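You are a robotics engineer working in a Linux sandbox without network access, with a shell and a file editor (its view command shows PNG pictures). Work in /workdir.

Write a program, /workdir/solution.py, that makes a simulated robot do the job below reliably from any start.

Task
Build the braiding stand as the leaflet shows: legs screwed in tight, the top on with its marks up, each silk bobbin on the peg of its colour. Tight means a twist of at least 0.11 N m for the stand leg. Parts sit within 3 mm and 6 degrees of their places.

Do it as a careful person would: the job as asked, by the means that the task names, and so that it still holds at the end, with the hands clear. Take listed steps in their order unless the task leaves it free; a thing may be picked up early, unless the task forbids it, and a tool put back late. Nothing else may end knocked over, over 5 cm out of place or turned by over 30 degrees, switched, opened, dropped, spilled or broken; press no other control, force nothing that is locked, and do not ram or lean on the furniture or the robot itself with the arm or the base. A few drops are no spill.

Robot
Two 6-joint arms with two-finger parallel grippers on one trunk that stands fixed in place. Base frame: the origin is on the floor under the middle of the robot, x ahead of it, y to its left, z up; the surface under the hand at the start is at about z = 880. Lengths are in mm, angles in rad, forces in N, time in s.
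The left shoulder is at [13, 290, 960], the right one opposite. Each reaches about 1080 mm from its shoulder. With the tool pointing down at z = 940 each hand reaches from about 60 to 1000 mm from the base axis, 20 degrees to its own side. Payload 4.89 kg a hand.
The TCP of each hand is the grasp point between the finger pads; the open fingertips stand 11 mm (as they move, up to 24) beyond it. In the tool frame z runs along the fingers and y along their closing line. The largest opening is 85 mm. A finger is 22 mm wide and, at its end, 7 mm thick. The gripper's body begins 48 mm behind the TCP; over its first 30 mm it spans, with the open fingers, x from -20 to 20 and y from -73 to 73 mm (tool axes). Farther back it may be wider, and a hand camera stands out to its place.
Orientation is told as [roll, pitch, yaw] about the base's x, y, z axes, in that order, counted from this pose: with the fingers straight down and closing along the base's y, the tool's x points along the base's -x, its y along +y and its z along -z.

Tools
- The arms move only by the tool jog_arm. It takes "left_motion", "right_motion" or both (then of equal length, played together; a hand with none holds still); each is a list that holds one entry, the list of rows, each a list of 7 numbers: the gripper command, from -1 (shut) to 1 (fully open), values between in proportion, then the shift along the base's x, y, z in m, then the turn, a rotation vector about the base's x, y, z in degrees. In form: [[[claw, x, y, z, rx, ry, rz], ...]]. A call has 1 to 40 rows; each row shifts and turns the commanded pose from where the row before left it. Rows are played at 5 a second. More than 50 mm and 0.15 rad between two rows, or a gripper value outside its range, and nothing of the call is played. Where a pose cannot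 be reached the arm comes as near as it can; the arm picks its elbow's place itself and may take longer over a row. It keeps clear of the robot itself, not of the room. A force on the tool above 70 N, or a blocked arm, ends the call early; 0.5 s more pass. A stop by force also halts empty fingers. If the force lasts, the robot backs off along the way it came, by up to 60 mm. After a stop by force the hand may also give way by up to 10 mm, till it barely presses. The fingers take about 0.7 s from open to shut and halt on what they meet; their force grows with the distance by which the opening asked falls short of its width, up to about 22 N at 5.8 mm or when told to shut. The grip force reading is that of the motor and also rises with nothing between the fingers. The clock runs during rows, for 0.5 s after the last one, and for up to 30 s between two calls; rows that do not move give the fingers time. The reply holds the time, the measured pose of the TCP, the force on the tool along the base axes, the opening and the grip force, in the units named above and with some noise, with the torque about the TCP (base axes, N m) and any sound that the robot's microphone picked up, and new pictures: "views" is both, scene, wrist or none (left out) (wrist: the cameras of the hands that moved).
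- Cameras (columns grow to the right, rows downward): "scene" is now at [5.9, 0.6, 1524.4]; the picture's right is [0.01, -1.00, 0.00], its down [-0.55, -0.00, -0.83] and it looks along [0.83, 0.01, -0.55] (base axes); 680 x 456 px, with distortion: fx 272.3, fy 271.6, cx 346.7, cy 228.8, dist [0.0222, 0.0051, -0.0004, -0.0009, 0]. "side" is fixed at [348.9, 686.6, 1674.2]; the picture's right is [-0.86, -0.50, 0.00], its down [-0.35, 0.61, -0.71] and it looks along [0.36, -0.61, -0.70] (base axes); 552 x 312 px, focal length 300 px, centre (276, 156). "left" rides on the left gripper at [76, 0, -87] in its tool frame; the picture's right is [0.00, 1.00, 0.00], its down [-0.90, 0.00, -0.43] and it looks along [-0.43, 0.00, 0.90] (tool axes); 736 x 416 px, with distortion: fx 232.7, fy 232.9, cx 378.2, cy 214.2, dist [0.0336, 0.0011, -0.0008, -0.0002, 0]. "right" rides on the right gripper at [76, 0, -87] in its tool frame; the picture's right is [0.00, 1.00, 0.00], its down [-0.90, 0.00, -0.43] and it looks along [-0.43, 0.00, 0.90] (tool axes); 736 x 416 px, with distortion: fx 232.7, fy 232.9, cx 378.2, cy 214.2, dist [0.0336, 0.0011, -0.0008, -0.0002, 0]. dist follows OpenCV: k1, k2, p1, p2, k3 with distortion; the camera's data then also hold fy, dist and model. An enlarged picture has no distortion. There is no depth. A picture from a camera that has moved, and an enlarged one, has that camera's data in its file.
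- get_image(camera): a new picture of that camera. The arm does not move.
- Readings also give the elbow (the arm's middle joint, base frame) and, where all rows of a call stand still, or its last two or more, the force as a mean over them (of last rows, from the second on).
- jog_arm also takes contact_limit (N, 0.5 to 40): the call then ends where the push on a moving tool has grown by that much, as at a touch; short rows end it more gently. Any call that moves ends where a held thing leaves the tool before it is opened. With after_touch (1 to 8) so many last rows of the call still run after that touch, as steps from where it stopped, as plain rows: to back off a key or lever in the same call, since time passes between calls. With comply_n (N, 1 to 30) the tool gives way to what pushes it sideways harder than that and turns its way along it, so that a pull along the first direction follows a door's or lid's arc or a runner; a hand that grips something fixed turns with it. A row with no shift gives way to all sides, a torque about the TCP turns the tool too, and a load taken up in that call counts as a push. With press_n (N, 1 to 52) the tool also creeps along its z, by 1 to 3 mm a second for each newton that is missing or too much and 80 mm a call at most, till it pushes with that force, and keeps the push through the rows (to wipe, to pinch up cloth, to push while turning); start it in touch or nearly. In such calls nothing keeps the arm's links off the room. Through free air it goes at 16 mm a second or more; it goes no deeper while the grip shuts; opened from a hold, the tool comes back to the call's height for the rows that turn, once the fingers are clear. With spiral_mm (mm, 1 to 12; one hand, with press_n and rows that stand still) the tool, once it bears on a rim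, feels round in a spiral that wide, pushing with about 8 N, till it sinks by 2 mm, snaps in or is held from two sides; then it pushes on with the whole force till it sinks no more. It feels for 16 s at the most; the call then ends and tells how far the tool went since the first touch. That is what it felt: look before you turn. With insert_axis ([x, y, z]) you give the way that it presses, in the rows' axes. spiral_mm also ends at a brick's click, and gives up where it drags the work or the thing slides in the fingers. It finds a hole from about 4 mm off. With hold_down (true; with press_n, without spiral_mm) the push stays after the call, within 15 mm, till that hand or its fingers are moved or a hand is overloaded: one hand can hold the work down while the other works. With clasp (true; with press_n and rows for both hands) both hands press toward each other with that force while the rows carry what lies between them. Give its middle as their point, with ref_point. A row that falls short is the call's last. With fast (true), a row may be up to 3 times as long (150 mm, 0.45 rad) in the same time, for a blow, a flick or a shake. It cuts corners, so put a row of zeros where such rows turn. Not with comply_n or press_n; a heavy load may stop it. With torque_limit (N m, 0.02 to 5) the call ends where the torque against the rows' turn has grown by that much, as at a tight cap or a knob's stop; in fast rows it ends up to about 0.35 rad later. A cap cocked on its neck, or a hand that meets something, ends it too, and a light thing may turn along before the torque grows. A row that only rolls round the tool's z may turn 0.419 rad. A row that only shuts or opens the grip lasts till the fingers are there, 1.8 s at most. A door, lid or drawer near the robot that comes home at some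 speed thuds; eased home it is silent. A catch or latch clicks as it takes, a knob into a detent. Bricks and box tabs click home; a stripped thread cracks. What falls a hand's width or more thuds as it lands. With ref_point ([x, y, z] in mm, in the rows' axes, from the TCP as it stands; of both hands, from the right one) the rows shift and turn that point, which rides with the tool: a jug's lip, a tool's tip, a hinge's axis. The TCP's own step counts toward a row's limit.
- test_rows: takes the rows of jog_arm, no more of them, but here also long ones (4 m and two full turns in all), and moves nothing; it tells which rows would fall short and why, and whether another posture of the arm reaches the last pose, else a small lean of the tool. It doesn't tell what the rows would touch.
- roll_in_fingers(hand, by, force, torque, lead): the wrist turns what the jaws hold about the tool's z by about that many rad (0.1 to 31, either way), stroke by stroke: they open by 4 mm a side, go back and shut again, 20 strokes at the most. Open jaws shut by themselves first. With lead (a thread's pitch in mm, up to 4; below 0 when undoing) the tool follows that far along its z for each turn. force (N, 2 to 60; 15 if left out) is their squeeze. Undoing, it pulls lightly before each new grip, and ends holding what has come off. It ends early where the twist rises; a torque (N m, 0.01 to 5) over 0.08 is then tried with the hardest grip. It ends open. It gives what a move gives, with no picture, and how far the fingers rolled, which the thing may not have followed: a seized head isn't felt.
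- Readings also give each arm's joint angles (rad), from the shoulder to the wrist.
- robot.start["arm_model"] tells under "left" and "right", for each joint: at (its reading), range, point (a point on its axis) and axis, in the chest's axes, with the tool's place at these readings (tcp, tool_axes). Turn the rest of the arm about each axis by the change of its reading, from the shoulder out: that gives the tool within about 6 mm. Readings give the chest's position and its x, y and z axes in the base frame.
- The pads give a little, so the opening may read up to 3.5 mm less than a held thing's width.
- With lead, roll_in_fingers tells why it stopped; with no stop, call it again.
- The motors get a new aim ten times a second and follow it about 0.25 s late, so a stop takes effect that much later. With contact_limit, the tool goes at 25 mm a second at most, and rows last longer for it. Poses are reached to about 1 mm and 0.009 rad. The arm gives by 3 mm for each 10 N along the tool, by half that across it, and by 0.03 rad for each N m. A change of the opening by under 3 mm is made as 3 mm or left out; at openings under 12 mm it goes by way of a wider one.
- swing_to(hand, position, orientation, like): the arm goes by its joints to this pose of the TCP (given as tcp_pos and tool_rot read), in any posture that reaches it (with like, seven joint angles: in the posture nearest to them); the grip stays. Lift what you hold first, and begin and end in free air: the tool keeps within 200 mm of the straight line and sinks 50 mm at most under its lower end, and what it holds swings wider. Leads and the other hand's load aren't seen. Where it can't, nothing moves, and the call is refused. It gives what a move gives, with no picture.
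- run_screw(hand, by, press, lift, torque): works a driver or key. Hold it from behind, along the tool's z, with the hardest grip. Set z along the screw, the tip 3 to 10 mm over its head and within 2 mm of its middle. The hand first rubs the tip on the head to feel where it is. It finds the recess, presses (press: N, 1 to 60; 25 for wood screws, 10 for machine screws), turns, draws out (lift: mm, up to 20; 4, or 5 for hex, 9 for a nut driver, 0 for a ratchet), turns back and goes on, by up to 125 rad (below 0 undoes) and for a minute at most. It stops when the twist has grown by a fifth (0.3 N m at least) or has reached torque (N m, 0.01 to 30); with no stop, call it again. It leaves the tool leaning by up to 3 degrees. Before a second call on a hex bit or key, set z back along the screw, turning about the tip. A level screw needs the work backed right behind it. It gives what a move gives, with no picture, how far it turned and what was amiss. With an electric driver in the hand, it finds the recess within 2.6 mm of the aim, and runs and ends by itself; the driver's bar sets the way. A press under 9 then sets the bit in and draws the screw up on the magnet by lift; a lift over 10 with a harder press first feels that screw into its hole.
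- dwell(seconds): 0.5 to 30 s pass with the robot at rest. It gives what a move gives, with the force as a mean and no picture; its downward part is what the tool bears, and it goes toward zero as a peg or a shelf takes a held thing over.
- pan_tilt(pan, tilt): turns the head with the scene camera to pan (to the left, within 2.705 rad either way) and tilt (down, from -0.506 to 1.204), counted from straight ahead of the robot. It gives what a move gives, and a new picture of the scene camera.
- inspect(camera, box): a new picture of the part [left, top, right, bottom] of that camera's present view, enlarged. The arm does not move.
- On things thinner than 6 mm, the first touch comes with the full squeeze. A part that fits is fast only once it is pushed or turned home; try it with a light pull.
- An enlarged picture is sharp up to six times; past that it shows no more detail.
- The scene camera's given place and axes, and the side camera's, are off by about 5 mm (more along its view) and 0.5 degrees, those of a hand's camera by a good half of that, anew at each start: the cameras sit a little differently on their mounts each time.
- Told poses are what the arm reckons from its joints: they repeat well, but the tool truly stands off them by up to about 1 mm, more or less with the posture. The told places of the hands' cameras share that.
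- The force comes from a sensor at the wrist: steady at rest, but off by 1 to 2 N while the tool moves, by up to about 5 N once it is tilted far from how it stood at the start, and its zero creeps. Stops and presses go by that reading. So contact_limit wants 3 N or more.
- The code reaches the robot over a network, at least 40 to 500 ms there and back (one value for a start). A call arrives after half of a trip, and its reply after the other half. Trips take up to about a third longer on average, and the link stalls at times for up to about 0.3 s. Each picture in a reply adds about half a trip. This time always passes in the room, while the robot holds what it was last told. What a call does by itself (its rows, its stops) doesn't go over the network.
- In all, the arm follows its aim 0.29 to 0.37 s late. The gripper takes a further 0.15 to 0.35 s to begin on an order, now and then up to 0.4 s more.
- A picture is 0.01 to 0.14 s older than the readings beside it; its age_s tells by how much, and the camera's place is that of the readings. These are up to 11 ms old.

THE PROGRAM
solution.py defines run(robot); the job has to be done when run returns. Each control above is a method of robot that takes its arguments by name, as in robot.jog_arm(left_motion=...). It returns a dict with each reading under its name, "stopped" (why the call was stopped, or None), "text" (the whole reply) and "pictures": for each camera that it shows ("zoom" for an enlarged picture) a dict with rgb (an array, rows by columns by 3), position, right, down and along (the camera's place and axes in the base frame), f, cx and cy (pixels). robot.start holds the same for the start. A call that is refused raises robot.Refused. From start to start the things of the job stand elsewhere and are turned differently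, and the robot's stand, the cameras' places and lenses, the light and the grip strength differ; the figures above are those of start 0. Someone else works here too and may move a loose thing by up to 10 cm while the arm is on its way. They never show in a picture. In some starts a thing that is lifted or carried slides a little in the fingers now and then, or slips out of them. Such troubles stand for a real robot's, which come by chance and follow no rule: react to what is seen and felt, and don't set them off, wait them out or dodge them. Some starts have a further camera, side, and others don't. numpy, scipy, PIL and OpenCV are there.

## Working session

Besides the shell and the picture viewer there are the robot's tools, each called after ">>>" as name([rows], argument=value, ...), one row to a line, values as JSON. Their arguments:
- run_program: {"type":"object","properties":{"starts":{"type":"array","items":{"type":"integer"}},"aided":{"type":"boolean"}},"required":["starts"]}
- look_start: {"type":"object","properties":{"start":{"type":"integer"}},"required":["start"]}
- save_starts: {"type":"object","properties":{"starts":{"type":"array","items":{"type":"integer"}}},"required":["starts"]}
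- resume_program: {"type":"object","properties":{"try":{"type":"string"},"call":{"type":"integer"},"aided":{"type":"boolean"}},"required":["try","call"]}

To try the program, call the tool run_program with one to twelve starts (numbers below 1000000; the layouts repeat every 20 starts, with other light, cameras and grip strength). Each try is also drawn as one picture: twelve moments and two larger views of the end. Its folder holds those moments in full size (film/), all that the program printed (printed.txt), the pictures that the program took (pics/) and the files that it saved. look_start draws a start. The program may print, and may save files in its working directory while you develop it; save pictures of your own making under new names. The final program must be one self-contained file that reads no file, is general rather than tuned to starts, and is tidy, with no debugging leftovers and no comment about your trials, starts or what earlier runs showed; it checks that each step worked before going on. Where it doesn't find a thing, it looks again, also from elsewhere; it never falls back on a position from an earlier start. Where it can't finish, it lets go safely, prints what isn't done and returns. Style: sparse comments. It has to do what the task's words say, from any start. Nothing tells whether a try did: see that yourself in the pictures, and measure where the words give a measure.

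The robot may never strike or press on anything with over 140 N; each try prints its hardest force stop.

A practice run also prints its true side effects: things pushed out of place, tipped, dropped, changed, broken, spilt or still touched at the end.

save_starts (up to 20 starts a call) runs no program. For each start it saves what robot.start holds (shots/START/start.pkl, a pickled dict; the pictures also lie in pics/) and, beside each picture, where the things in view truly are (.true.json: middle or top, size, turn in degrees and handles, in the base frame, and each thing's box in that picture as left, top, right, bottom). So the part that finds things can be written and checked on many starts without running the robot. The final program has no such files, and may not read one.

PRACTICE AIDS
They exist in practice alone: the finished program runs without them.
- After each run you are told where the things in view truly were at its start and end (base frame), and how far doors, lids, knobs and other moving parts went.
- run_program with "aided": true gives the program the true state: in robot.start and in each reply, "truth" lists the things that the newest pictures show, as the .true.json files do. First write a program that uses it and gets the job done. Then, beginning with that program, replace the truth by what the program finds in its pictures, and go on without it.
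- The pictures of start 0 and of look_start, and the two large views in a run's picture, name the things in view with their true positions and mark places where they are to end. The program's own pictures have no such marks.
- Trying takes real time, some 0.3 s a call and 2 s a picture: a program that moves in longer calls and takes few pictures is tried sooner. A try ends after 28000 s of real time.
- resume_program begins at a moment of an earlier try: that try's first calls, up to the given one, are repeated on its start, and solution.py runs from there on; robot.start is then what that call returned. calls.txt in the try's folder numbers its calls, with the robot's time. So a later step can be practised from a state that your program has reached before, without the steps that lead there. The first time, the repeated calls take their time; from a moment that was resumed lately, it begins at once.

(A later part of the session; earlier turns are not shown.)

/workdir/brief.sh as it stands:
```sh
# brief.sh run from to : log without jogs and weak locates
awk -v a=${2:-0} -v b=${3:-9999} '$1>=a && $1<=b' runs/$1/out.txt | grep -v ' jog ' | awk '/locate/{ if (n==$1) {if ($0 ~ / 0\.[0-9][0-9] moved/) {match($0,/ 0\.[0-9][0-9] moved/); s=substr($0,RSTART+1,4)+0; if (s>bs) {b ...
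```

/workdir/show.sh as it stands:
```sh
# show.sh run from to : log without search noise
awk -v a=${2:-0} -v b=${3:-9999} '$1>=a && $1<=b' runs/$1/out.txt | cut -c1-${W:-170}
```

```bash
cd /workdir; grep -n 'NOTE\|INJECT\|SHOVE\|shove' runs/013_start116/out.txt | cut -c1-200; sh brief.sh 013_start116 60 175 | cut -c1-140 | head -130
```

```text
189:  28   76.5 INJECTED DROP at row 5 of 9
192:  31   85.5 NOTE the leg slipped out of the fingers
223:  39  105.6 FORCED SHOVE
224:  39  105.6    shove ('yellow bobbin', array([793.88,  76.23, 912.33]), 'left', array([799.23, 111.83, 930.33]), array([ 0.,  0., -1.]), array([ -7.43, -49.45,   0.  ]))
226:  39  105.6    shove ('yellow bobbin', array([793.88,  76.23, 912.33]), 'left', array([799.23, 111.83, 930.33]), array([ 0.,  0., -1.]), array([ -7.43, -49.45,   0.  ]))
330:  74  179.3 NOTE the left hand fell short: None
336:  76  182.7 NOTE the left hand fell short: None
341:  78  184.6 INJECTED DROP at row 0 of 2
344:  81  191.7 NOTE the leg slipped out of the fingers
525: 172  375.7 NOTE the leg does not go into its place
608: 213  430.1 NOTE the leg does not go into its place
689: 254  483.7 NOTE the leg does not go into its place
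772: 295  538.1 NOTE the leg does not go into its place
851: 336  592.3 NOTE the leg does not go into its place
932: 377  646.1 NOTE the leg does not go into its place
1013: 418  700.3 NOTE the leg does not go into its place
 60 155.6 locate leg 0.56 moved 1.0 [ 639.4 100.9 1037.1] tilt 1.4 yaw -135.1 ERR [-5.6 -6.1 0.1] (tilt 6 yaw -25.0)
 60 155.6 grip [-55.58 -0.08 128.25] [ 0.48 -0. -0.88]
 61 155.6 SIGHT_BASE
 61 155.6 locate base 0.89 moved 0.6 [602.6 64.4 917. ] tilt 0.0 yaw -0.1 ERR [ 0.6 -0.6 0. ] (tilt 0 yaw -90.0)
 64 165.1 SIGHT_LOAD left
 65 165.1 locate leg 0.56 moved 0.6 [ 639.2 101.5 1035.6] tilt 1.9 yaw -135.0 ERR [-4.8 -5.5 0.6] (tilt 6 yaw -24.0)
 66 165.1 locate leg 0.57 moved 0.6 [ 639.8 100.4 1035.9] tilt 1.9 yaw -135.0 ERR [-4.2 -6.6 -0.1] (tilt 6 yaw -24.0)
 66 165.1 grip [-55.44 -0.47 128.1 ] [ 0.48 0. -0.88]
 67 165.1 SIGHT_BASE
 67 165.1 locate base 0.83 moved 0.2 [602.6 64.6 917.1] tilt 0.0 yaw -0.1 ERR [ 0.6 -0.4 0.1] (tilt 0 yaw -90.0)
 70 174.5 SIGHT_LOAD left
 71 174.5 locate leg 0.56 moved 1.0 [ 639.2 102.3 1034.7] tilt 2.4 yaw -135.1 ERR [-5.8 -5.7 -0.3] (tilt 7 yaw -25.0)
 72 174.5 locate leg 0.60 moved 45.6 [ 637.4 105.6 1080.4] tilt 4.2 yaw -135.2 ERR [-6.6 -2.4 45.4] (tilt 7 yaw -25.0)
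 72 174.5 grip [-36.43 8.49 86.65] [ 0.5 -0.05 -0.87]
 73 174.5 SIGHT_BASE
 73 174.5 locate base 0.87 moved 0.3 [602.8 64.4 917.1] tilt 0.0 yaw -0.1 ERR [ 0.8 -0.6 0.1] (tilt 0 yaw -90.0)
 74 179.3 NOTE the left hand fell short: None
 74 179.3 RETREAT
 75 181.2 FIT_LEG [37. 37. 0.]
 75 181.2 SET_DOWN left base
 76 182.7 NOTE the left hand fell short: None
 76 182.7 RETREAT
 77 184.6 FIT_LEG [37. 37. 0.]
 77 184.6 SET_DOWN left base
 78 184.6 INJECTED DROP at row 0 of 2
 81 191.7 NOTE the leg slipped out of the fingers
 81 191.7 RETREAT
 83 195.6 FIND leg
 84 195.6 locate leg 0.95 moved 8.1 [551.9 100.8 927. ] tilt 90.0 yaw 15.6 ERR [ 0.9 -0.2 -1. ] (tilt 90 yaw 105.0)
 84 195.6 CONFIRM leg
 88 205.4 locate leg 0.94 moved 0.3 [551.9 100.7 927.4] tilt 90.4 yaw 3.8 ERR [ 0.9 -0.3 -0.6] (tilt 90 yaw 105.0)
 88 205.4 found leg [551.9 100.7 927.4] tilt 90.4 yaw 1.1 ERR [ 0.9 -0.3 -0.6] (tilt 90 yaw 105.0)
 88 205.4 found leg [551.9 100.7 927.4] tilt 90.4 yaw 1.1 ERR [ 0.9 -0.3 -0.6] (tilt 90 yaw 105.0)
 88 205.4 FIT_LEG [37. 37. 0.]
 88 205.4 TAKE leg
 88 205.4 PICK leg
 90 215.0 SIGHT right leg
 91 215.0 locate leg 0.71 moved 1.7 [ 770.8 -184.6 987.3] tilt 0.1 yaw -0.3 ERR [ 0.8 0.4 -0.7] (tilt 0 yaw -90.0)
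 93 220.9 locate leg 0.76 moved 0.8 [ 770.9 -185. 988. ] tilt 0.0 yaw -0.3 ERR [0.9 0. 0. ] (tilt 0 yaw -90.0)
 94 223.8 picked right lean 0 grip [ 0.69 -0.4 124.69]
 95 225.7 SIGHT_LOAD right
 96 225.7 locate leg 0.75 moved 0.3 [ 771. -185.4 1023.6] tilt 0.0 yaw -0.3 ERR [ 1. -0.4 -0.4] (tilt 0 yaw -90.0)
 96 225.7 grip [ 0.42 0.03 124.56] [-0. -0.01 -1. ]
 96 225.7 SET_DOWN right base
 97 230.0 SIGHT_LOAD right
 98 230.0 locate leg 0.85 moved 0.1 [ 639. 101.3 1036. ] tilt 0.0 yaw 29.6 ERR [ 0. 0.3 -0. ] (tilt 0 yaw -60.0)
 98 230.0 grip [ 0.57 0.07 124.54] [-0. -0.01 -1. ]
 99 230.0 SIGHT_BASE
 99 230.0 locate base 0.83 moved 1.2 [602.2 65.5 917.1] tilt 0.0 yaw -0.2 ERR [0.2 0.5 0.1] (tilt 0 yaw -90.0)
 100 235.1 SCREW right leg [37. 37. 0.]
 121 301.1 LET_GO right leg
 125 304.9 SIGHT_BASE
 125 304.9 locate base 0.92 moved 1.1 [603.2 65.5 916.8] tilt 0.0 yaw -0.1 ERR [ 1.2 0.5 -0.2] (tilt 0 yaw -90.0)
 125 304.9 FIT_LEG [-37. 37. 0.]
 125 304.9 TAKE leg
 125 304.9 PICK leg
 126 310.0 SIGHT right leg
 127 310.0 locate leg 0.66 moved 1.8 [ 770.6 -244.5 987.4] tilt 0.1 yaw -0.3 ERR [ 0.6 0.5 -0.6] (tilt 0 yaw -90.0)
 129 315.9 locate leg 0.72 moved 0.3 [ 770.5 -244.4 987.6] tilt 0.1 yaw -0.3 ERR [ 0.5 0.6 -0.4] (tilt 0 yaw -90.0)
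 130 318.9 picked right lean 0 grip [ 0.33 -0.22 125.37]
 131 320.8 SIGHT_LOAD right
 132 320.8 locate leg 0.73 moved 0.9 [ 770.9 -244.7 1023.1] tilt 0.6 yaw -0.3 ERR [0.9 0.3 0.1] (tilt 0 yaw -90.0)
 132 320.8 grip [ 0.36 0.12 124.58] [-0. -0.01 -1. ]
 132 320.8 SET_DOWN right base
 133 325.9 SIGHT_LOAD right
 134 325.9 locate leg 0.82 moved 0.1 [ 567. 102.7 1035.6] tilt 0.1 yaw 30.0 ERR [ 1. 0.7 -0.4] (tilt 0 yaw -60.0)
 134 325.9 grip [ 0.38 0.03 124.49] [ 0. -0.01 -1. ]
 135 325.9 SIGHT_BASE
 135 325.9 locate base 0.83 moved 0.5 [602.7 65.5 916.6] tilt 0.0 yaw -0.1 ERR [ 0.7 0.5 -0.4] (tilt 0 yaw -90.0)
 138 332.1 SIGHT_LOAD right
 139 332.1 locate leg 0.77 moved 0.1 [ 566.2 101.8 1034. ] tilt 0.0 yaw 29.5 ERR [0.2 0.8 0. ] (tilt 0 yaw -60.0)
 139 332.1 grip [ 0.35 -0.03 124.44] [ 0. -0. -1.]
 140 332.1 SIGHT_BASE
 140 332.1 locate base 0.84 moved 0.2 [602.7 65.6 916.6] tilt 0.0 yaw -0.1 ERR [ 0.7 0.6 -0.4] (tilt 0 yaw -90.0)
 143 338.6 SIGHT_LOAD right
 144 338.6 locate leg 0.77 moved 0.0 [ 566.2 101.6 1033.8] tilt 0.0 yaw 30.0 ERR [ 1.2 0.6 -0.2] (tilt 0 yaw -60.0)
 144 338.6 grip [ 0.45 -0.03 124.42] [-0. -0.01 -1. ]
 145 338.6 SIGHT_BASE
 145 338.6 locate base 0.82 moved 0.2 [602.8 65.5 916.6] tilt 0.0 yaw -0.1 ERR [ 0.8 0.5 -0.4] (tilt 0 yaw -90.0)
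 148 345.1 SIGHT_LOAD right
 149 345.1 locate leg 0.81 moved 0.1 [ 566. 102.8 1033.9] tilt 0.0 yaw 30.0 ERR [-0. 0.8 -0.1] (tilt 0 yaw -60.0)
 149 345.1 grip [ 0.46 0.02 124.33] [-0. -0.01 -1. ]
 150 345.1 SIGHT_BASE
 150 345.1 locate base 0.83 moved 0.3 [602.5 65.7 916.7] tilt 0.0 yaw -0.2 ERR [ 0.5 0.7 -0.3] (tilt 0 yaw -90.0)
 153 351.4 SIGHT_LOAD right
 154 351.4 locate leg 0.82 moved 0.1 [ 566. 103.2 1033.9] tilt 0.0 yaw 29.5 ERR [ 1. 0.2 -0.1] (tilt 0 yaw -60.0)
 154 351.4 grip [ 0.54 0.01 124.3 ] [-0. -0.01 -1. ]
 155 351.4 SIGHT_BASE
 155 351.4 locate base 0.82 moved 0.3 [602.7 65.4 916.6] tilt 0.0 yaw -0.1 ERR [ 0.7 0.4 -0.4] (tilt 0 yaw -90.0)
 158 357.7 SIGHT_LOAD right
 159 357.7 locate leg 0.80 moved 0.1 [ 565.6 101.8 1034.6] tilt 0.0 yaw 30.0 ERR [ 0.6 -0.2 -0.4] (tilt 0 yaw -60.0)
 159 357.7 grip [ 0.4 -0.01 124.24] [-0. -0.01 -1. ]
 160 357.7 SIGHT_BASE
 160 357.7 locate base 0.83 moved 0.2 [602.6 65.2 916.6] tilt 0.0 yaw -0.1 ERR [ 0.6 0.2 -0.4] (tilt 0 yaw -90.0)
 163 364.1 SIGHT_LOAD right
 164 364.1 locate leg 0.78 moved 0.1 [ 566.6 101.7 1034. ] tilt 0.0 yaw 30.0 ERR [ 0.6 0.7 -0. ] (tilt 0 yaw -60.0)
 164 364.1 grip [ 0.43 -0.03 124.15] [-0. -0.01 -1. ]
 165 364.1 SIGHT_BASE
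 165 364.1 locate base 0.83 moved 0.4 [602.4 65.5 916.8] tilt 0.0 yaw -0.2 ERR [ 0.4 0.5 -0.2] (tilt 0 yaw -90.0)
 168 370.7 SIGHT_LOAD right
 169 370.7 locate leg 0.78 moved 0.1 [ 565.1 101.6 1033.8] tilt 0.0 yaw 29.5 ERR [ 0.1 0.6 -0.2] (tilt 0 yaw -60.0)
 169 370.7 grip [ 0.42 -0.07 124.11] [-0. -0. -1.]
 170 370.7 SIGHT_BASE
 170 370.7 locate base 0.84 moved 0.2 [602.5 65.6 916.6] tilt 0.0 yaw -0.1 ERR [ 0.5 0.6 -0.4] (tilt 0 yaw -90.0)
 172 375.7 NOTE the leg does not go into its place
 172 375.7 RETREAT
 173 377.6 FIT_LEG [-37. 37. 0.]
 173 377.6 SET_DOWN right base
 174 379.3 SIGHT_LOAD right
 175 379.3 locate leg 0.81 moved 0.1 [ 566.2 102.2 1034.3] tilt 0.0 yaw 30.0 ERR [0.2 0.2 0.3] (tilt 0 yaw -60.0)
 175 379.3 grip [ 0.54 -0.04 124.06] [-0. -0. -1.]
```

```bash
cd /workdir; sh show.sh 013_start116 38 78 | cut -c1-175 | grep -v 'locate base\|SIGHT_BASE' | head -120
```

```text
  38  105.6     jog l 16 [ 696.1  124.4 1087.6] q-1.78 F [-0.2  0.7 -0.4] Tz 0.0 w 85.0  
  39  105.6       locate leg 0.88 moved 8.2 [696.4 123.1 921.9] tilt 76.3 yaw 158.6 ERR [ 0.4  0.1 -0.1] (tilt 77 yaw -109.0)
  39  105.6       locate leg 0.88 moved 0.0 [696.4 123.1 921.9] tilt 76.3 yaw 158.8 ERR [ 0.4  0.1 -0.1] (tilt 77 yaw -109.0)
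  39  105.6       locate leg 0.77 moved 7.3 [701.8 120.7 920.5] tilt 103.6 yaw 158.3 ERR [ 5.8 -2.3 -1.5] (tilt 77 yaw -109.0)
  39  105.6       locate leg 0.77 moved 0.0 [701.7 120.7 920.5] tilt 103.6 yaw 158.4 ERR [ 5.7 -2.3 -1.5] (tilt 77 yaw -109.0)
  39  105.6    found leg [696.4 123.1 921.9] tilt 76.3 yaw 158.8 ERR [ 0.4  0.1 -0.1] (tilt 77 yaw -109.0)
  39  105.6    found leg [696.4 123.1 921.9] tilt 76.3 yaw 158.8 ERR [ 0.4  0.1 -0.1] (tilt 77 yaw -109.0)
  39  105.6 FIT_LEG [37. 37.  0.]
  39  105.6 FORCED SHOVE
  39  105.6    shove ('yellow bobbin', array([793.88,  76.23, 912.33]), 'left', array([799.23, 111.83, 930.33]), array([ 0.,  0., -1.]), array([ -7.43, -49.45,   0.  ]))
  39  105.6   MAKE_ROOM leg
  39  105.6    shove ('yellow bobbin', array([793.88,  76.23, 912.33]), 'left', array([799.23, 111.83, 930.33]), array([ 0.,  0., -1.]), array([ -7.43, -49.45,   0.  ]))
  40  111.2     jog l 10 [798.1 111.  980.7] q-2.93 F [-0.5  0.1  0. ] Tz 0.01 w 0.0  
  41  113.6     jog l 2 [798.  111.2 980.8] q-2.93 F [-0.4 -0.1 -0.2] Tz 0.01 w 0.0  
  42  117.3     jog l 13 [798.8 111.2 929.4] q-2.93 F [-0.2  0.1  0.1] Tz 0.02 w 0.0  
  43  121.4     jog l 15 [789.3  54.1 929.2] q-2.86 F [-0.2  0.8 -0.1] Tz 0.01 w 0.0  
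  44  122.7     jog l 1 [790.6  58.9 930.2] q-2.86 F [-0.5 -0.2 -0.6] Tz 0.0 w 0.0  
  45  124.6     jog l 4 [790.2  59.  979.9] q-2.86 F [-0.5  0.5 -0.7] Tz -0.01 w 0.0  
  46  126.7     jog l 2 [790.3  59.  980. ] q-2.86 F [-0.2  0.4 -0.5] Tz -0.01 w 43.7  
  46  126.7   FIND yellow bobbin
  47  126.7       locate yellow bobbin 0.38 moved 5.6 [796.9  22.3 909.4] tilt 90.0 yaw -48.3 ERR [ 5.9 -1.7 -2.6] (tilt 0 yaw 143.0)
  47  126.7       locate yellow bobbin 0.37 moved 5.8 [798.4  21.1 905.1] tilt 84.5 yaw 147.1 ERR [ 7.4 -2.9 -6.9] (tilt 0 yaw 143.0)
  47  126.7       locate yellow bobbin 0.41 moved 8.9 [794.1  19.4 897.5] tilt 94.5 yaw -48.6 ERR [  3.1  -4.6 -14.5] (tilt 0 yaw 143.0)
  47  126.7       locate yellow bobbin 0.35 moved 4.4 [841.3 304.1 898.8] tilt 90.0 yaw -147.6 ERR [ -7.7 137.1   1.8] (tilt 90 yaw -89.0)
  47  126.7       locate yellow bobbin 0.37 moved 15.2 [843.4 288.7 907.6] tilt 85.8 yaw 29.6 ERR [ -5.6 121.7  10.6] (tilt 90 yaw -89.0)
  47  126.7       locate yellow bobbin 0.37 moved 11.3 [845.8 282.6 916.9] tilt 80.6 yaw 25.9 ERR [ -3.2 115.6  19.9] (tilt 90 yaw -89.0)
  47  126.7       locate yellow bobbin 0.43 moved 18.8 [804.7  25.4 909.1] tilt 90.0 yaw -175.2 ERR [13.7  1.4 -2.9] (tilt 0 yaw 143.0)
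  47  126.7       locate yellow bobbin 0.43 moved 20.0 [806.   26.3 917.9] tilt 107.4 yaw -178.3 ERR [15.   2.3  5.9] (tilt 0 yaw 143.0)
  47  126.7       locate yellow bobbin 0.50 moved 13.3 [798.2  24.  907.3] tilt 150.0 yaw -176.8 ERR [ 7.2  0.  -4.7] (tilt 0 yaw 143.0)
  48  134.3     jog l 26 [ 330.6  518.7 1200.8] q-0.83 F [-0.1  0.4 -0.4] Tz 0.01 w 43.7  
  49  134.3       locate yellow bobbin 0.88 moved 4.3 [791.9  23.8 911.8] tilt 0.0 yaw 0.0 ERR [ 0.9 -0.2 -0.2] (tilt 0 yaw 143.0)
  49  134.3       locate yellow bobbin 0.88 moved 5.2 [790.6  23.7 912.7] tilt 0.2 yaw -0.0 ERR [-0.4 -0.3  0.7] (tilt 0 yaw 143.0)
  49  134.3       locate yellow bobbin 0.35 moved 2.0 [760.1  20.8 909.4] tilt 90.0 yaw 13.3 ERR [-30.9  -3.2  -2.6] (tilt 0 yaw 143.0)
  49  134.3       locate yellow bobbin 0.46 moved 11.6 [770.1  21.5 917.7] tilt 125.9 yaw 176.9 ERR [-20.9  -2.5   5.7] (tilt 0 yaw 143.0)
  49  134.3       locate yellow bobbin 0.87 moved 19.6 [789.2  23.7 913.8] tilt 179.7 yaw 175.7 ERR [-1.8 -0.3  1.8] (tilt 0 yaw 143.0)
  49  134.3       locate yellow bobbin 0.31 moved 4.7 [606.6 -36.2 934.5] tilt 90.0 yaw 170.3 ERR [-5.4 86.8 22.5] (tilt 0 yaw 127.0)
  49  134.3       locate yellow bobbin 0.35 moved 7.8 [599.6 -33.7 940.8] tilt 80.2 yaw 0.3 ERR [-12.4  89.3  28.8] (tilt 0 yaw 127.0)
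  49  134.3       locate yellow bobbin 0.36 moved 1.9 [598.2 -33.6 942.1] tilt 79.2 yaw 0.4 ERR [-13.8  89.4  30.1] (tilt 0 yaw 127.0)
  49  134.3       locate yellow bobbin 0.31 moved 1.1 [627.  -35.6 935.9] tilt 0.0 yaw -0.0 ERR [15.  87.4 23.9] (tilt 0 yaw 127.0)
  49  134.3       locate yellow bobbin 0.49 moved 6.7 [628.8 -34.7 929.7] tilt 48.3 yaw -1.6 ERR [16.8 88.3 17.7] (tilt 0 yaw 127.0)
  49  134.3       locate yellow bobbin 0.50 moved 1.6 [630.  -34.6 928.7] tilt 48.4 yaw -1.7 ERR [18.  88.4 16.7] (tilt 0 yaw 127.0)
  49  134.3    found yellow bobbin [791.9  23.8 911.8] tilt 0.0 yaw 0.0 ERR [ 0.9 -0.2 -0.2] (tilt 0 yaw 143.0)
  49  134.3   TAKE leg
  49  134.3   PICK leg
  50  139.2     jog l 12 [ 645.4  143.8 1026.3] q-0.19 F [ 0.8 -0.3  0.3] Tz -0.01 w 43.7  
  50  139.2   SIGHT left leg
  51  139.2       locate leg 0.91 moved 0.6 [696.3 122.6 921.6] tilt 76.5 yaw 158.8 ERR [ 0.3 -0.4 -0.4] (tilt 77 yaw -109.0)
  52  144.7     jog l 18 [645.3 145.7 947.5] q-0.19 F [ 0.8 -0.6  0.1] Tz 0.01 w 43.7  
  53  144.7       locate leg 0.49 moved 0.4 [696.6 122.7 921.7] tilt 76.5 yaw 159.0 ERR [ 0.6 -0.3 -0.3] (tilt 77 yaw -109.0)
  54  147.6     jog l 2 [645.3 145.7 947.5] q-0.19 F [ 0.6 -0.2  0.4] Tz 0.0 w 23.8  
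  54  147.6    picked left lean 42 grip [-69.3   -0.73 120.46]
  55  149.5     jog l 4 [645.3 145.7 983.2] q-0.19 F [ 0.5 -0.3 -0.5] Tz -0.02 w 23.8  
  55  149.5   SIGHT_LOAD left
  56  149.5       locate leg 0.41 moved 1.0 [696.8 122.8 957.4] tilt 76.5 yaw 154.5 ERR [ 0.8 -0.2 -0.6] (tilt 77 yaw -109.0)
  56  149.5       locate leg 0.41 moved 1.0 [696.8 122.8 957.5] tilt 76.5 yaw 154.6 ERR [ 0.8 -0.2 -0.5] (tilt 77 yaw -109.0)
  56  149.5       locate leg 0.41 moved 1.0 [696.9 122.7 957.4] tilt 76.5 yaw 155.1 ERR [ 0.9 -0.3 -0.6] (tilt 77 yaw -109.0)
  57  149.5       locate leg 0.50 moved 1.3 [697.1 122.5 957.5] tilt 76.8 yaw 154.4 ERR [ 1.1 -0.5 -0.5] (tilt 77 yaw -109.0)
  57  149.5       locate leg 0.52 moved 1.1 [697.  122.5 957.2] tilt 76.5 yaw 154.5 ERR [ 1.  -0.5 -0.8] (tilt 77 yaw -109.0)
  57  149.5       locate leg 0.56 moved 6.7 [694.9 123.8 950.1] tilt 70.4 yaw 152.2 ERR [-1.1  0.8 -7.9] (tilt 77 yaw -109.0)
  57  149.5       locate leg 0.53 moved 1.3 [697.3 122.4 957.2] tilt 76.6 yaw 154.6 ERR [ 1.3 -0.6 -0.8] (tilt 77 yaw -109.0)
  57  149.5       locate leg 0.51 moved 1.3 [697.3 122.3 957.1] tilt 76.6 yaw 155.6 ERR [ 1.3 -0.7 -0.9] (tilt 77 yaw -109.0)
  57  149.5       locate leg 0.53 moved 1.3 [697.3 122.4 957.2] tilt 76.6 yaw 154.6 ERR [ 1.3 -0.6 -0.8] (tilt 77 yaw -109.0)
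  57  149.5       locate leg 0.51 moved 1.3 [697.3 122.3 957.1] tilt 76.6 yaw 155.6 ERR [ 1.3 -0.7 -0.9] (tilt 77 yaw -109.0)
  57  149.5    grip [-56.65   0.31 128.73] [ 0.48 -0.   -0.88]
  57  149.5   SET_DOWN left base
  58  155.6     jog l 13 [ 648.1  110.6 1098.2] q0.85 F [ 0.2  1.8 -1.4] Tz 0.05 w 23.8  
  58  155.6   SIGHT_LOAD left
  59  155.6       locate leg 0.56 moved 0.8 [ 639.2  101.7 1036.9] tilt 1.4 yaw -135.1 ERR [-5.8 -5.3 -0.1] (tilt 6 yaw -25.0)
  59  155.6       locate leg 0.56 moved 0.9 [ 639.2  101.7 1037. ] tilt 1.4 yaw -135.1 ERR [-5.8 -5.3 -0. ] (tilt 6 yaw -25.0)
  59  155.6       locate leg 0.54 moved 2.7 [ 638.1  103.6 1037.1] tilt 2.5 yaw -135.1 ERR [-6.9 -3.4  0.1] (tilt 6 yaw -25.0)
  60  155.6       locate leg 0.56 moved 1.0 [ 639.4  100.9 1037.1] tilt 1.4 yaw -135.1 ERR [-5.6 -6.1  0.1] (tilt 6 yaw -25.0)
  60  155.6       locate leg 0.56 moved 1.1 [ 639.5  100.9 1037.3] tilt 1.4 yaw -135.1 ERR [-5.5 -6.1  0.3] (tilt 6 yaw -25.0)
  60  155.6       locate leg 0.56 moved 1.0 [ 639.1  101.6 1037.1] tilt 1.5 yaw -135.1 ERR [-5.9 -5.4  0.1] (tilt 6 yaw -25.0)
  60  155.6       locate leg 0.56 moved 1.4 [ 639.9  100.5 1037.3] tilt 1.6 yaw -135.1 ERR [-5.1 -6.5  0.3] (tilt 6 yaw -25.0)
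  60  155.6       locate leg 0.56 moved 1.7 [ 638.6  102.3 1037.1] tilt 1.8 yaw -135.1 ERR [-6.4 -4.7  0.1] (tilt 6 yaw -25.0)
  60  155.6       locate leg 0.55 moved 1.5 [ 638.7  102.2 1037.2] tilt 1.7 yaw -135.1 ERR [-6.3 -4.8  0.2] (tilt 6 yaw -25.0)
  60  155.6       locate leg 0.54 moved 7.4 [ 645.1  106.6 1036.8] tilt 6.7 yaw -135.1 ERR [ 0.1 -0.4 -0.2] (tilt 6 yaw -25.0)
  60  155.6    grip [-55.58  -0.08 128.25] [ 0.48 -0.   -0.88]
  62  162.0     jog l 12 [ 649.2  110.8 1064.7] q0.85 F [0.2 1.8 0.1] Tz 0.06 w 23.8 stopped in row 11 (left hand): the force on the tool changed by as much as was asked;
  63  163.9     jog l 3 [ 648.1  110.6 1096.3] q0.86 F [ 0.5  2.  -1.3] Tz 0.03 w 23.8  
  64  165.1     jog l 1 [ 648.3  110.6 1096.3] q0.86 F [ 0.4  1.7 -1.3] Tz 0.02 w 23.8  
  64  165.1   SIGHT_LOAD left
  65  165.1       locate leg 0.56 moved 0.6 [ 639.2  101.5 1035.6] tilt 1.9 yaw -135.0 ERR [-4.8 -5.5  0.6] (tilt 6 yaw -24.0)
  65  165.1       locate leg 0.56 moved 0.7 [ 639.2  101.5 1035.6] tilt 1.9 yaw -135.0 ERR [-4.8 -5.5  0.6] (tilt 6 yaw -24.0)
  65  165.1       locate leg 0.56 moved 0.6 [ 639.2  101.4 1035.5] tilt 1.9 yaw -135.0 ERR [-4.8 -5.6  0.5] (tilt 6 yaw -24.0)
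  66  165.1       locate leg 0.56 moved 0.3 [ 639.5  100.7 1035.8] tilt 1.9 yaw -135.0 ERR [-4.5 -6.3 -0.2] (tilt 6 yaw -24.0)
  66  165.1       locate leg 0.56 moved 0.3 [ 639.5  100.6 1035.8] tilt 1.9 yaw -135.0 ERR [-4.5 -6.4 -0.2] (tilt 6 yaw -24.0)
  66  165.1       locate leg 0.55 moved 3.2 [ 637.9  103.7 1036.1] tilt 3.4 yaw -135.0 ERR [-6.1 -3.3  0.1] (tilt 6 yaw -24.0)
  66  165.1       locate leg 0.55 moved 1.3 [ 638.8  101.9 1036.2] tilt 2.3 yaw -135.0 ERR [-5.2 -5.1  0.2] (tilt 6 yaw -24.0)
  66  165.1       locate leg 0.57 moved 0.6 [ 639.8  100.4 1035.9] tilt 1.9 yaw -135.0 ERR [-4.2 -6.6 -0.1] (tilt 6 yaw -24.0)
  66  165.1       locate leg 0.55 moved 0.5 [ 639.2  101.3 1035.7] tilt 1.9 yaw -135.0 ERR [-4.8 -5.7 -0.3] (tilt 6 yaw -24.0)
  66  165.1       locate leg 0.55 moved 3.0 [ 638.   103.6 1036.1] tilt 3.2 yaw -135.0 ERR [-6.  -3.4  0.1] (tilt 6 yaw -24.0)
  66  165.1    grip [-55.44  -0.47 128.1 ] [ 0.48  0.   -0.88]
  68  171.5     jog l 11 [ 648.3  110.9 1064.8] q0.86 F [0.2 1.9 0.2] Tz 0.07 w 23.8 stopped in row 10 (left hand): the force on the tool changed by as much as was asked;
  69  173.2     jog l 3 [ 647.3  111.  1095.8] q0.86 F [ 0.4  1.9 -1.1] Tz 0.04 w 23.8  
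  70  174.5     jog l 1 [ 648.2  111.  1095.7] q0.86 F [ 0.2  1.7 -1. ] Tz 0.03 w 23.8  
  70  174.5   SIGHT_LOAD left
  71  174.5       locate leg 0.55 moved 1.0 [ 639.3  102.3 1034.7] tilt 2.4 yaw -135.1 ERR [-5.7 -5.7 -0.3] (tilt 7 yaw -25.0)
  71  174.5       locate leg 0.53 moved 0.2 [ 639.8  101.4 1034.8] tilt 2.2 yaw -135.1 ERR [-5.2 -6.6 -0.2] (tilt 7 yaw -25.0)
  71  174.5       locate leg 0.56 moved 1.0 [ 639.2  102.3 1034.7] tilt 2.4 yaw -135.1 ERR [-5.8 -5.7 -0.3] (tilt 7 yaw -25.0)
  72  174.5       locate leg 0.57 moved 0.1 [ 639.7  101.3 1035.1] tilt 2.2 yaw -135.1 ERR [-4.3 -6.7  0.1] (tilt 7 yaw -25.0)
  72  174.5       locate leg 0.57 moved 0.1 [ 639.7  101.3 1035.1] tilt 2.2 yaw -135.1 ERR [-4.3 -6.7  0.1] (tilt 7 yaw -25.0)
  72  174.5       locate leg 0.56 moved 0.8 [ 639.2  102.1 1035.1] tilt 2.4 yaw -135.1 ERR [-4.8 -5.9  0.1] (tilt 7 yaw -25.0)
  72  174.5       locate leg 0.54 moved 0.8 [ 639.   101.8 1035.2] tilt 2.4 yaw -135.1 ERR [-5.  -6.2  0.2] (tilt 7 yaw -25.0)
  72  174.5       locate leg 0.56 moved 2.1 [ 638.6  103.2 1035.1] tilt 3.0 yaw -135.2 ERR [-5.4 -4.8  0.1] (tilt 7 yaw -25.0)
  72  174.5       locate leg 0.60 moved 45.6 [ 637.4  105.6 1080.4] tilt 4.2 yaw -135.2 ERR [-6.6 -2.4 45.4] (tilt 7 yaw -25.0)
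  72  174.5       locate leg 0.56 moved 2.1 [ 638.6  103.2 1035.1] tilt 3.0 yaw -135.2 ERR [-5.4 -4.8  0.1] (tilt 7 yaw -25.0)
  72  174.5    grip [-36.43   8.49  86.65] [ 0.5  -0.05 -0.87]
  74  179.3     jog l 2 [ 650.4  106.7 1057.8] q0.75 F [-2.1  3.1 16.7] Tz 0.07 w 23.0  
  74  179.3 NOTE the left hand fell short: None
  74  179.3   RETREAT
  75  181.2     jog l 4 [ 650.3  106.7 1100.3] q0.76 F [-0.2  2.  -1.1] Tz 0.06 w 23.0  
  75  181.2 FIT_LEG [37. 37.  0.]
  75  181.2   SET_DOWN left base
  76  182.7     jog l 2 [ 650.7  105.9 1056.8] q0.75 F [-2.5  2.3 16.9] Tz 0.07 w 23.0  
  76  182.7 NOTE the left hand fell short: None
  76  182.7   RETREAT
  77  184.6     jog l 4 [ 651.3  105.9 1100.9] q0.75 F [ 0.6  2.  -0.7] Tz 0.03 w 23.0  
  77  184.6 FIT_LEG [37. 37.  0.]
  77  184.6   SET_DOWN left base
```

```bash
cd /workdir; cat src/c_vision.py; cat mont.py; ls runs/013_start116/pics | head -50 | tr '\n' ' '
```

```text
# ---------------------------------------------------------------- seeing

def camera_pose(picture):
    return Pose(picture['position'], np.transpose([picture[k] for k in ('right', 'down', 'along')]))


class View:
    """A picture with its camera. mount corrects the told camera pose, in the camera's own axes."""

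    def __init__(self, picture, mount):
        self.image = cv2.GaussianBlur(picture['rgb'].astype(np.float32), (0, 0), 0.8)
        self.size = np.array(self.image.shape[1::-1])
        self.told = camera_pose(picture)
        self.focal = np.array([picture['f'], picture.get('fy', picture['f'])])
        self.middle = np.array([picture['cx'], picture['cy']])
        self.dist = picture.get('dist')
        self.clear = np.ones(self.image.shape[:2], np.float32)
        self.maps = {}
        self.correct(mount)

    def correct(self, mount):
        self.eye = self.told @ Pose(mount[:3], turn(mount[3:]))

    def project(self, points):
        local = self.eye.local(points)
        xy = np.clip(local[..., :2] / np.maximum(local[..., 2:], 1), -4, 4)
        if self.dist is not None:
            k1, k2, p1, p2, k3 = self.dist
            x, y = xy[..., 0], xy[..., 1]
            r2 = x * x + y * y
            radial = 1 + r2 * (k1 + r2 * (k2 + r2 * k3))
            xy = np.stack([x * radial + 2 * p1 * x * y + p2 * (r2 + 2 * x * x),
                           y * radial + 2 * p2 * x * y + p1 * (r2 + 2 * y * y)], -1)
        return xy * self.focal + self.middle

    def sample(self, image, uv):
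        grid = uv.reshape(len(uv), -1, 2).astype(np.float32)
        return cv2.remap(image, grid, None, cv2.INTER_LINEAR).reshape(uv.shape[:-1] + image.shape[2:])

    def without(self, spheres):
        """This view with all that the spheres cover left out."""
        view = copy.copy(self)
        view.clear = self.clear.copy()
        spheres = spheres[self.eye.local(spheres[:, :3])[:, 2] > spheres[:, 3] + 8]
        rays = unit(spheres[:, :3] - self.eye.t)
        across = unit(np.cross(rays, self.eye.R[:, 0]))
        discs = heading(circle(12)) @ np.stack([across, np.cross(rays, across), rays], 1)
        for edge in self.project(spheres[:, None, :3] + discs * spheres[:, None, 3:]):
            cv2.fillConvexPoly(view.clear, np.round(edge).astype(np.int32), 0)
        return view

    def colour(self, name):
        """How much each pixel looks like the named material, from 0 to 1."""
        if 'hsv' not in self.maps:
            self.maps['hsv'] = cv2.split(cv2.cvtColor(self.image, cv2.COLOR_RGB2HSV))
        if name not in self.maps:
            hue, saturation, value = self.maps['hsv']
            if ' ' in name:
                share = np.maximum(*map(self.colour, name.split()))
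            elif name in ('hole', 'pale'):
                wood = self.colour('dark')
                around = cv2.blur(value * wood, (61, 61)) / (cv2.blur(wood, (61, 61)) + 1e-3) + 1
                share = (0.85 - value / around) * 4 if name == 'hole' else (value / around - 1.04) * 6
            else:
                centre, tolerance, least, most = COLOURS[name]
                share = np.minimum((tolerance - np.abs(wrap(hue - centre, 360))) / 3,
                                   np.minimum(saturation - least, most - saturation) / 0.06)
                share = np.minimum(share + 0.5, (value - 15) / 15)
            self.maps[name] = np.clip(share, 0, 1).astype(np.float32)
        return self.maps[name]

    def contours(self, blur):
        """The edges round each pixel as a vector: twice the angle of their normal, and their strength."""
        if blur not in self.maps:
            gx, gy = (cv2.Sobel(self.image, cv2.CV_32F, *order, scale=0.25) for order in ((1, 0), (0, 1)))
            xx, xy, yy = (cv2.blur((a * b).sum(2), (3, 3)) for a, b in ((gx, gx), (gx, gy), (gy, gy)))
            field = np.dstack([xx - yy, 2 * xy]) / (xx + yy + 60)[..., None]
            self.maps[blur] = cv2.GaussianBlur(field, (0, 0), blur) * blur ** 0.5
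        return self.maps[blur]

    def edges(self, points, tangents, reach):
        """Looks across an expected outline for edges within reach (mm).
        Gives the pixels per mm of shift, the offsets, their weights and which points are in sight."""
        uv = self.project(points)
        jacobian = np.stack([self.project(points + 0.1 * axis) - uv for axis in np.eye(3)], -1) * 10
        along = unit((jacobian @ tangents[..., None])[..., 0])
        across = along[:, ::-1] * [1, -1]
        gain = (across[:, None] @ jacobian)[:, 0]
        span = np.maximum(reach * length(gain), 2.5)
        steps = np.linspace(-1, 1, 25)
        probes = uv[:, None] + (steps * span[:, None])[..., None] * across[:, None]
        gap = np.maximum(1, span / 12)[:, None, None] * across[:, None]
        contrast = length(sum(self.sample(self.image, probes + gap + k * along[:, None])
                              - self.sample(self.image, probes - gap + k * along[:, None]) for k in (-1.5, 0, 1.5)) / 3)
        before, here, after = contrast[:, :-2], contrast[:, 1:-1], contrast[:, 2:]
        peaks = here * (here > before) * (here >= after)
        best = np.arange(len(uv)), (np.sqrt(peaks) * np.exp(-steps[1:-1] ** 2)).argmax(1)
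        fraction = 0.5 * (before - after)[best] / np.minimum((before - 2 * here + after)[best], -1e-3)
        offset = (steps[1:-1][best[1]] + np.clip(fraction, -1, 1) / 12) * span
        seen = self.sample(self.clear, probes[:, ::12]).min(1) > 0.99
        weight = seen * np.clip((peaks[best] - 4) / 12, 0, 1) / (1 + (3 * offset / span) ** 2) ** 2
        return gain, offset, weight, seen


def likeness(views, part, t, R, skin=None):
    """How well the colours agree with the part at each of many poses: about 0.9 if so, 0.5 if out of sight."""
    skin = skin or part.skin
    total = 0
    for colour, mode, points, normals in skin:
        placed = t[:, None] + points @ R.transpose(0, 2, 1)
        agreed = sighted = unseen = 0
        for view in views:
            eye = np.einsum('nji,nj->ni', R, view.eye.t - t)
            facing = (eye @ normals.T - (points * normals).sum(1)) / length(eye - part.middle)[:, None]
            weight = np.abs(facing) < 0.25 if mode == AROUND else np.clip(5 * facing - 0.4, 0, 1)
            uv = view.project(placed)
            hit = view.sample(view.colour(colour), uv)
            seen = weight * view.sample(view.clear, uv)
            agreed = agreed + (seen * (hit if mode == IS else 1 - hit)).sum(1)
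            sighted = sighted + seen.sum(1)
            unseen = np.maximum(unseen, 0.06 * weight.sum(1) + 0.1)
        total = total + np.log(0.08 + 0.92 * (agreed + 0.5 * unseen) / (sighted + unseen))
    return np.exp(total / len(skin))


def edginess(view, part, guess, t, R):
    """How much of the part's outline runs near edges, at each of many poses that are close to the guess."""
    points, tangents = part.outline(guess.local(view.eye.t))
    along = view.project(guess(points + 0.1 * tangents)) - view.project(guess(points))
    expected = -heading(2 * np.arctan2(along[:, 1], along[:, 0]))[:, :2]
    blur = int(np.clip(0.5 + 0.35 * part.reaches[0] * view.focal[0] / length(guess(part.middle) - view.eye.t), 1, 12))
    uv = view.project(t[:, None] + points @ R.transpose(0, 2, 1))
    return ((view.sample(view.contours(blur), uv) * expected).sum(2) * view.sample(view.clear, uv)).mean(1)


def nudged(pose, frame, change):
    """The pose after shifts and turns that are given in the axes of frame and about its origin."""
    R = turn(change[..., 3:] @ frame.R.T)
    return frame.t + change[..., :3] @ frame.R.T + R @ (pose.t - frame.t), R @ pose.R


def match_roughly(views, part, guess, doubt, frame):
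    """An evolutionary search around the guess for the pose that fits the colours and edges best."""
    trials = RANDOM.normal(size=(400, 6))
    trials[0] = 0
    for step in 0.6 * 0.65 ** np.arange(9):
        t, R = nudged(guess, frame, trials * doubt)
        fitness = likeness(views, part, t, R) + np.mean([edginess(view, part, guess, t, R) for view in views], 0)
        best = trials[np.argsort(0.002 * (trials ** 2).sum(1) - fitness)[:10]]
        trials = np.r_[best, np.repeat(best, 10, 0) + step * RANDOM.normal(size=(100, 6))]
    return best[0] * doubt


def match_edges(views, part, guess, doubt, frame, change, reaches, mount=None, mount_doubt=0):
    """Fits the outline to the pictures; a mount that is given is fitted with it, in place.
    Gives the change of pose and how well it is borne out by edges, from 0 to 1."""
    x = np.r_[change, np.zeros(6)]
    prior = 1 / (np.r_[doubt, np.zeros(6) + mount_doubt] + 1e-6) ** 2
    first_mount = None if mount is None else mount.copy()
    for reach in np.repeat(reaches, 2):
        pose = Pose(*nudged(guess, frame, x[:6]))
        H, b, sighted, agreed = np.diag(prior), -prior * x, 0, 0
        for view in views:
            points, tangents = part.outline(pose.local(view.eye.t))
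            points = pose(points)
            gain, offset, weight, seen = view.edges(points, tangents @ pose.R.T, reach)
            A = np.c_[gain @ frame.R, np.cross(points - frame(x[:3]), gain) @ frame.R,
                      -gain @ view.told.R, -np.cross(points - view.eye.t, gain) @ view.told.R]
            sighted, agreed = sighted + seen.sum(), agreed + np.sqrt(weight).sum()
            weight = weight / (1 + (0.2 * length(gain)) ** 2)
            H, b = H + A.T @ (A * weight[:, None]), b + A.T @ (weight * offset)
        x += np.linalg.solve(H, b)
        if mount is not None:
            mount[:] = first_mount + x[6:]
            for view in views:
                view.correct(mount)
    return x[:6], agreed / max(sighted, 40)


def spread(shift, height, tilt=0.0, yaw=0.0):
    return np.array([shift, shift, height, tilt, tilt, yaw])


def locate(views, part, guess, doubt, frame=None, tries=6):
    """The part's pose near a guess, with a score from 0 to 1."""
    frame = frame or Pose(guess(part.middle))
    rough = match_roughly(views, part, guess, doubt, frame)
    scatter = RANDOM.normal(size=(tries, 6)) * np.minimum(0.6 * doubt, spread(1, 1.2, 0.01, 0.01) * part.reaches[0])
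    scatter[:2] = 0
    fits = []
    for k in range(tries):
        change = scatter[k] + rough * (k != 1)
        change, support = match_edges(views, part, guess, doubt, frame, change, part.reaches)
        pose = Pose(*nudged(guess, frame, change))
        if part.marks:
            turned = pose.R @ turn(np.outer(np.radians(np.arange(-45, 45)), Z))
            scores = likeness(views, part, np.tile(pose.t, (len(turned), 1)), turned, part.marks)
            pose = Pose(pose.t, turned[scores.argmax()])
            change, support = match_edges(views, part, pose, doubt, frame, np.zeros(6), (2.5, 1.5, 0.8))
            pose = Pose(*nudged(pose, frame, change))
        fits.append((likeness(views, part, pose.t[None], pose.R[None])[0], support, pose))
    colours, support, pose = max(fits, key=lambda fit: fit[0] * (0.05 + fit[1]) ** 2)
    return pose, np.sqrt(colours * support)


def detect(view, part, floor, lowest, plausible, count=4):
    """Rough poses of the part anywhere in the picture: flat on the floor under it, or propped up from lowest."""
    grid = np.mgrid[290:1020:part.step, -700:850:part.step, 0:1].reshape(3, -1).T + Z * lowest
    uv = view.project(grid)
    grid = grid[((uv > -40) & (uv < view.size + 40)).all(1)]
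    if not len(grid):
        return []
    scale = view.focal[0] / length(grid.mean(0) - view.eye.t)
    box = 2 * int(scale * part.step) + 1
    nearby = cv2.blur(view.colour(part.colour) * view.clear, (box, box))
    ground, found = np.c_[grid[:, :2], floor(grid)], []
    for R, height in part.rests:
        centres = (ground if Pose(0, R).flat else grid) + Z * height
        amount = sum(view.sample(nearby, view.project(centres + R @ point)) for point in part.probes)
        order = np.argsort(-amount)[:min(800, (amount > 0.15 * len(part.probes)).sum())]
        if len(order):
            origins = centres[order] - R @ part.middle
            scores = likeness([view], part, origins, np.broadcast_to(R, (len(order), 3, 3)))
            found += [(scores[i], Pose(origins[i], R)) for i in np.argsort(-scores)[:40] if scores[i] > 0.4]
    poses = []
    for score, pose in sorted(found, key=lambda item: -item[0]):
        distinct = all(length(pose(part.middle) - other(part.middle)) > 2.5 * part.step for other in poses)
        if distinct and plausible(pose):
            poses.append(pose)
            if len(poses) == count:
                break
    return poses


class Camera:
    def __init__(self, robot, name):
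        picture = robot.start['pictures'][name]
        self.robot, self.name = robot, name
        self.size = np.array(picture['rgb'].shape[1::-1])
        self.focal, self.middle = picture['f'], np.array([picture['cx'], picture['cy']])
        self.mount = np.zeros(6)

    def wide(self):
        return View(self.robot.get_image(camera=self.name)['pictures'][self.name], self.mount)

    def close(self, eye, points, margin):
        """An enlarged view of these points from the camera's present pose, eye."""
        local = eye.local(np.atleast_2d(points))
        depth = np.maximum(local[:, 2:], 20)
        low, high = (np.clip((local[:, :2] + side * margin) / depth * self.focal + self.middle, 0, self.size)
                     for side in (-1, 1))
        low, high = low.min(0), high.max(0)
        half = self.size / 2 * np.clip(((high - low) / self.size).max(), 1 / 6, 0.98)
        centre = np.clip((low + high) / 2, half, self.size - half)
        box = [int(edge) for edge in (*(centre - half), *(centre + half))]
        return View(self.robot.inspect(camera=self.name, box=box)['pictures']['zoom'], self.mount)
import sys
from PIL import Image, ImageDraw
out=sys.argv[1]; cols=int(sys.argv[2]); fs=sys.argv[3:]
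sc=1.0
if fs[0].replace('.','').isdigit(): sc=float(fs[0]); fs=fs[1:]
ims=[Image.open(f).convert('RGB') for f in fs]
ims=[i.resize((int(i.width*sc),int(i.height*sc)),Image.LANCZOS) for i in ims]
w=max(i.width for i in ims); h=max(i.height for i in ims)
W=Image.new('RGB',(w*cols,h*((len(ims)+cols-1)//cols)))
d=ImageDraw.Draw(W)
for k,i in enumerate(ims):
    W.paste(i,((k%cols)*w,(k//cols)*h)); d.text(((k%cols)*w+3,(k//cols)*h+3),'/'.join(fs[k].replace('/pics','').split('/')[-2:]),fill=(255,255,0),stroke_width=1,stroke_fill=(0,0,0))
W.save(out)
000_left.json 000_left.png 000_right.json 000_right.png 000_scene.json 000_scene.png 000_side.json 000_side.png 004_scene.json 004_scene.png 005_scene.json 005_scene.png 006_zoom.json 006_zoom.png 007_zoom.json 007_zoom.png 008_zoom.json 008_zoom.png 011_zoom.json 011_zoom.png 013_zoom.json 013_zoom.png 017_zoom.json 017_zoom.png 021_zoom.json 021_zoom.png 024_zoom.json 024_zoom.png 027_zoom.json 027_zoom.png 030_zoom.json 030_zoom.png 033_zoom.json 033_zoom.png 036_zoom.json 036_zoom.png 045_right.json 045_right.png 048_zoom.json 048_zoom.png 052_zoom.json 052_zoom.png 063_left.json 063_left.png 066_zoom.json 066_zoom.png 068_zoom.json 068_zoom.png 071_zoom.json 071_zoom.png 
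```

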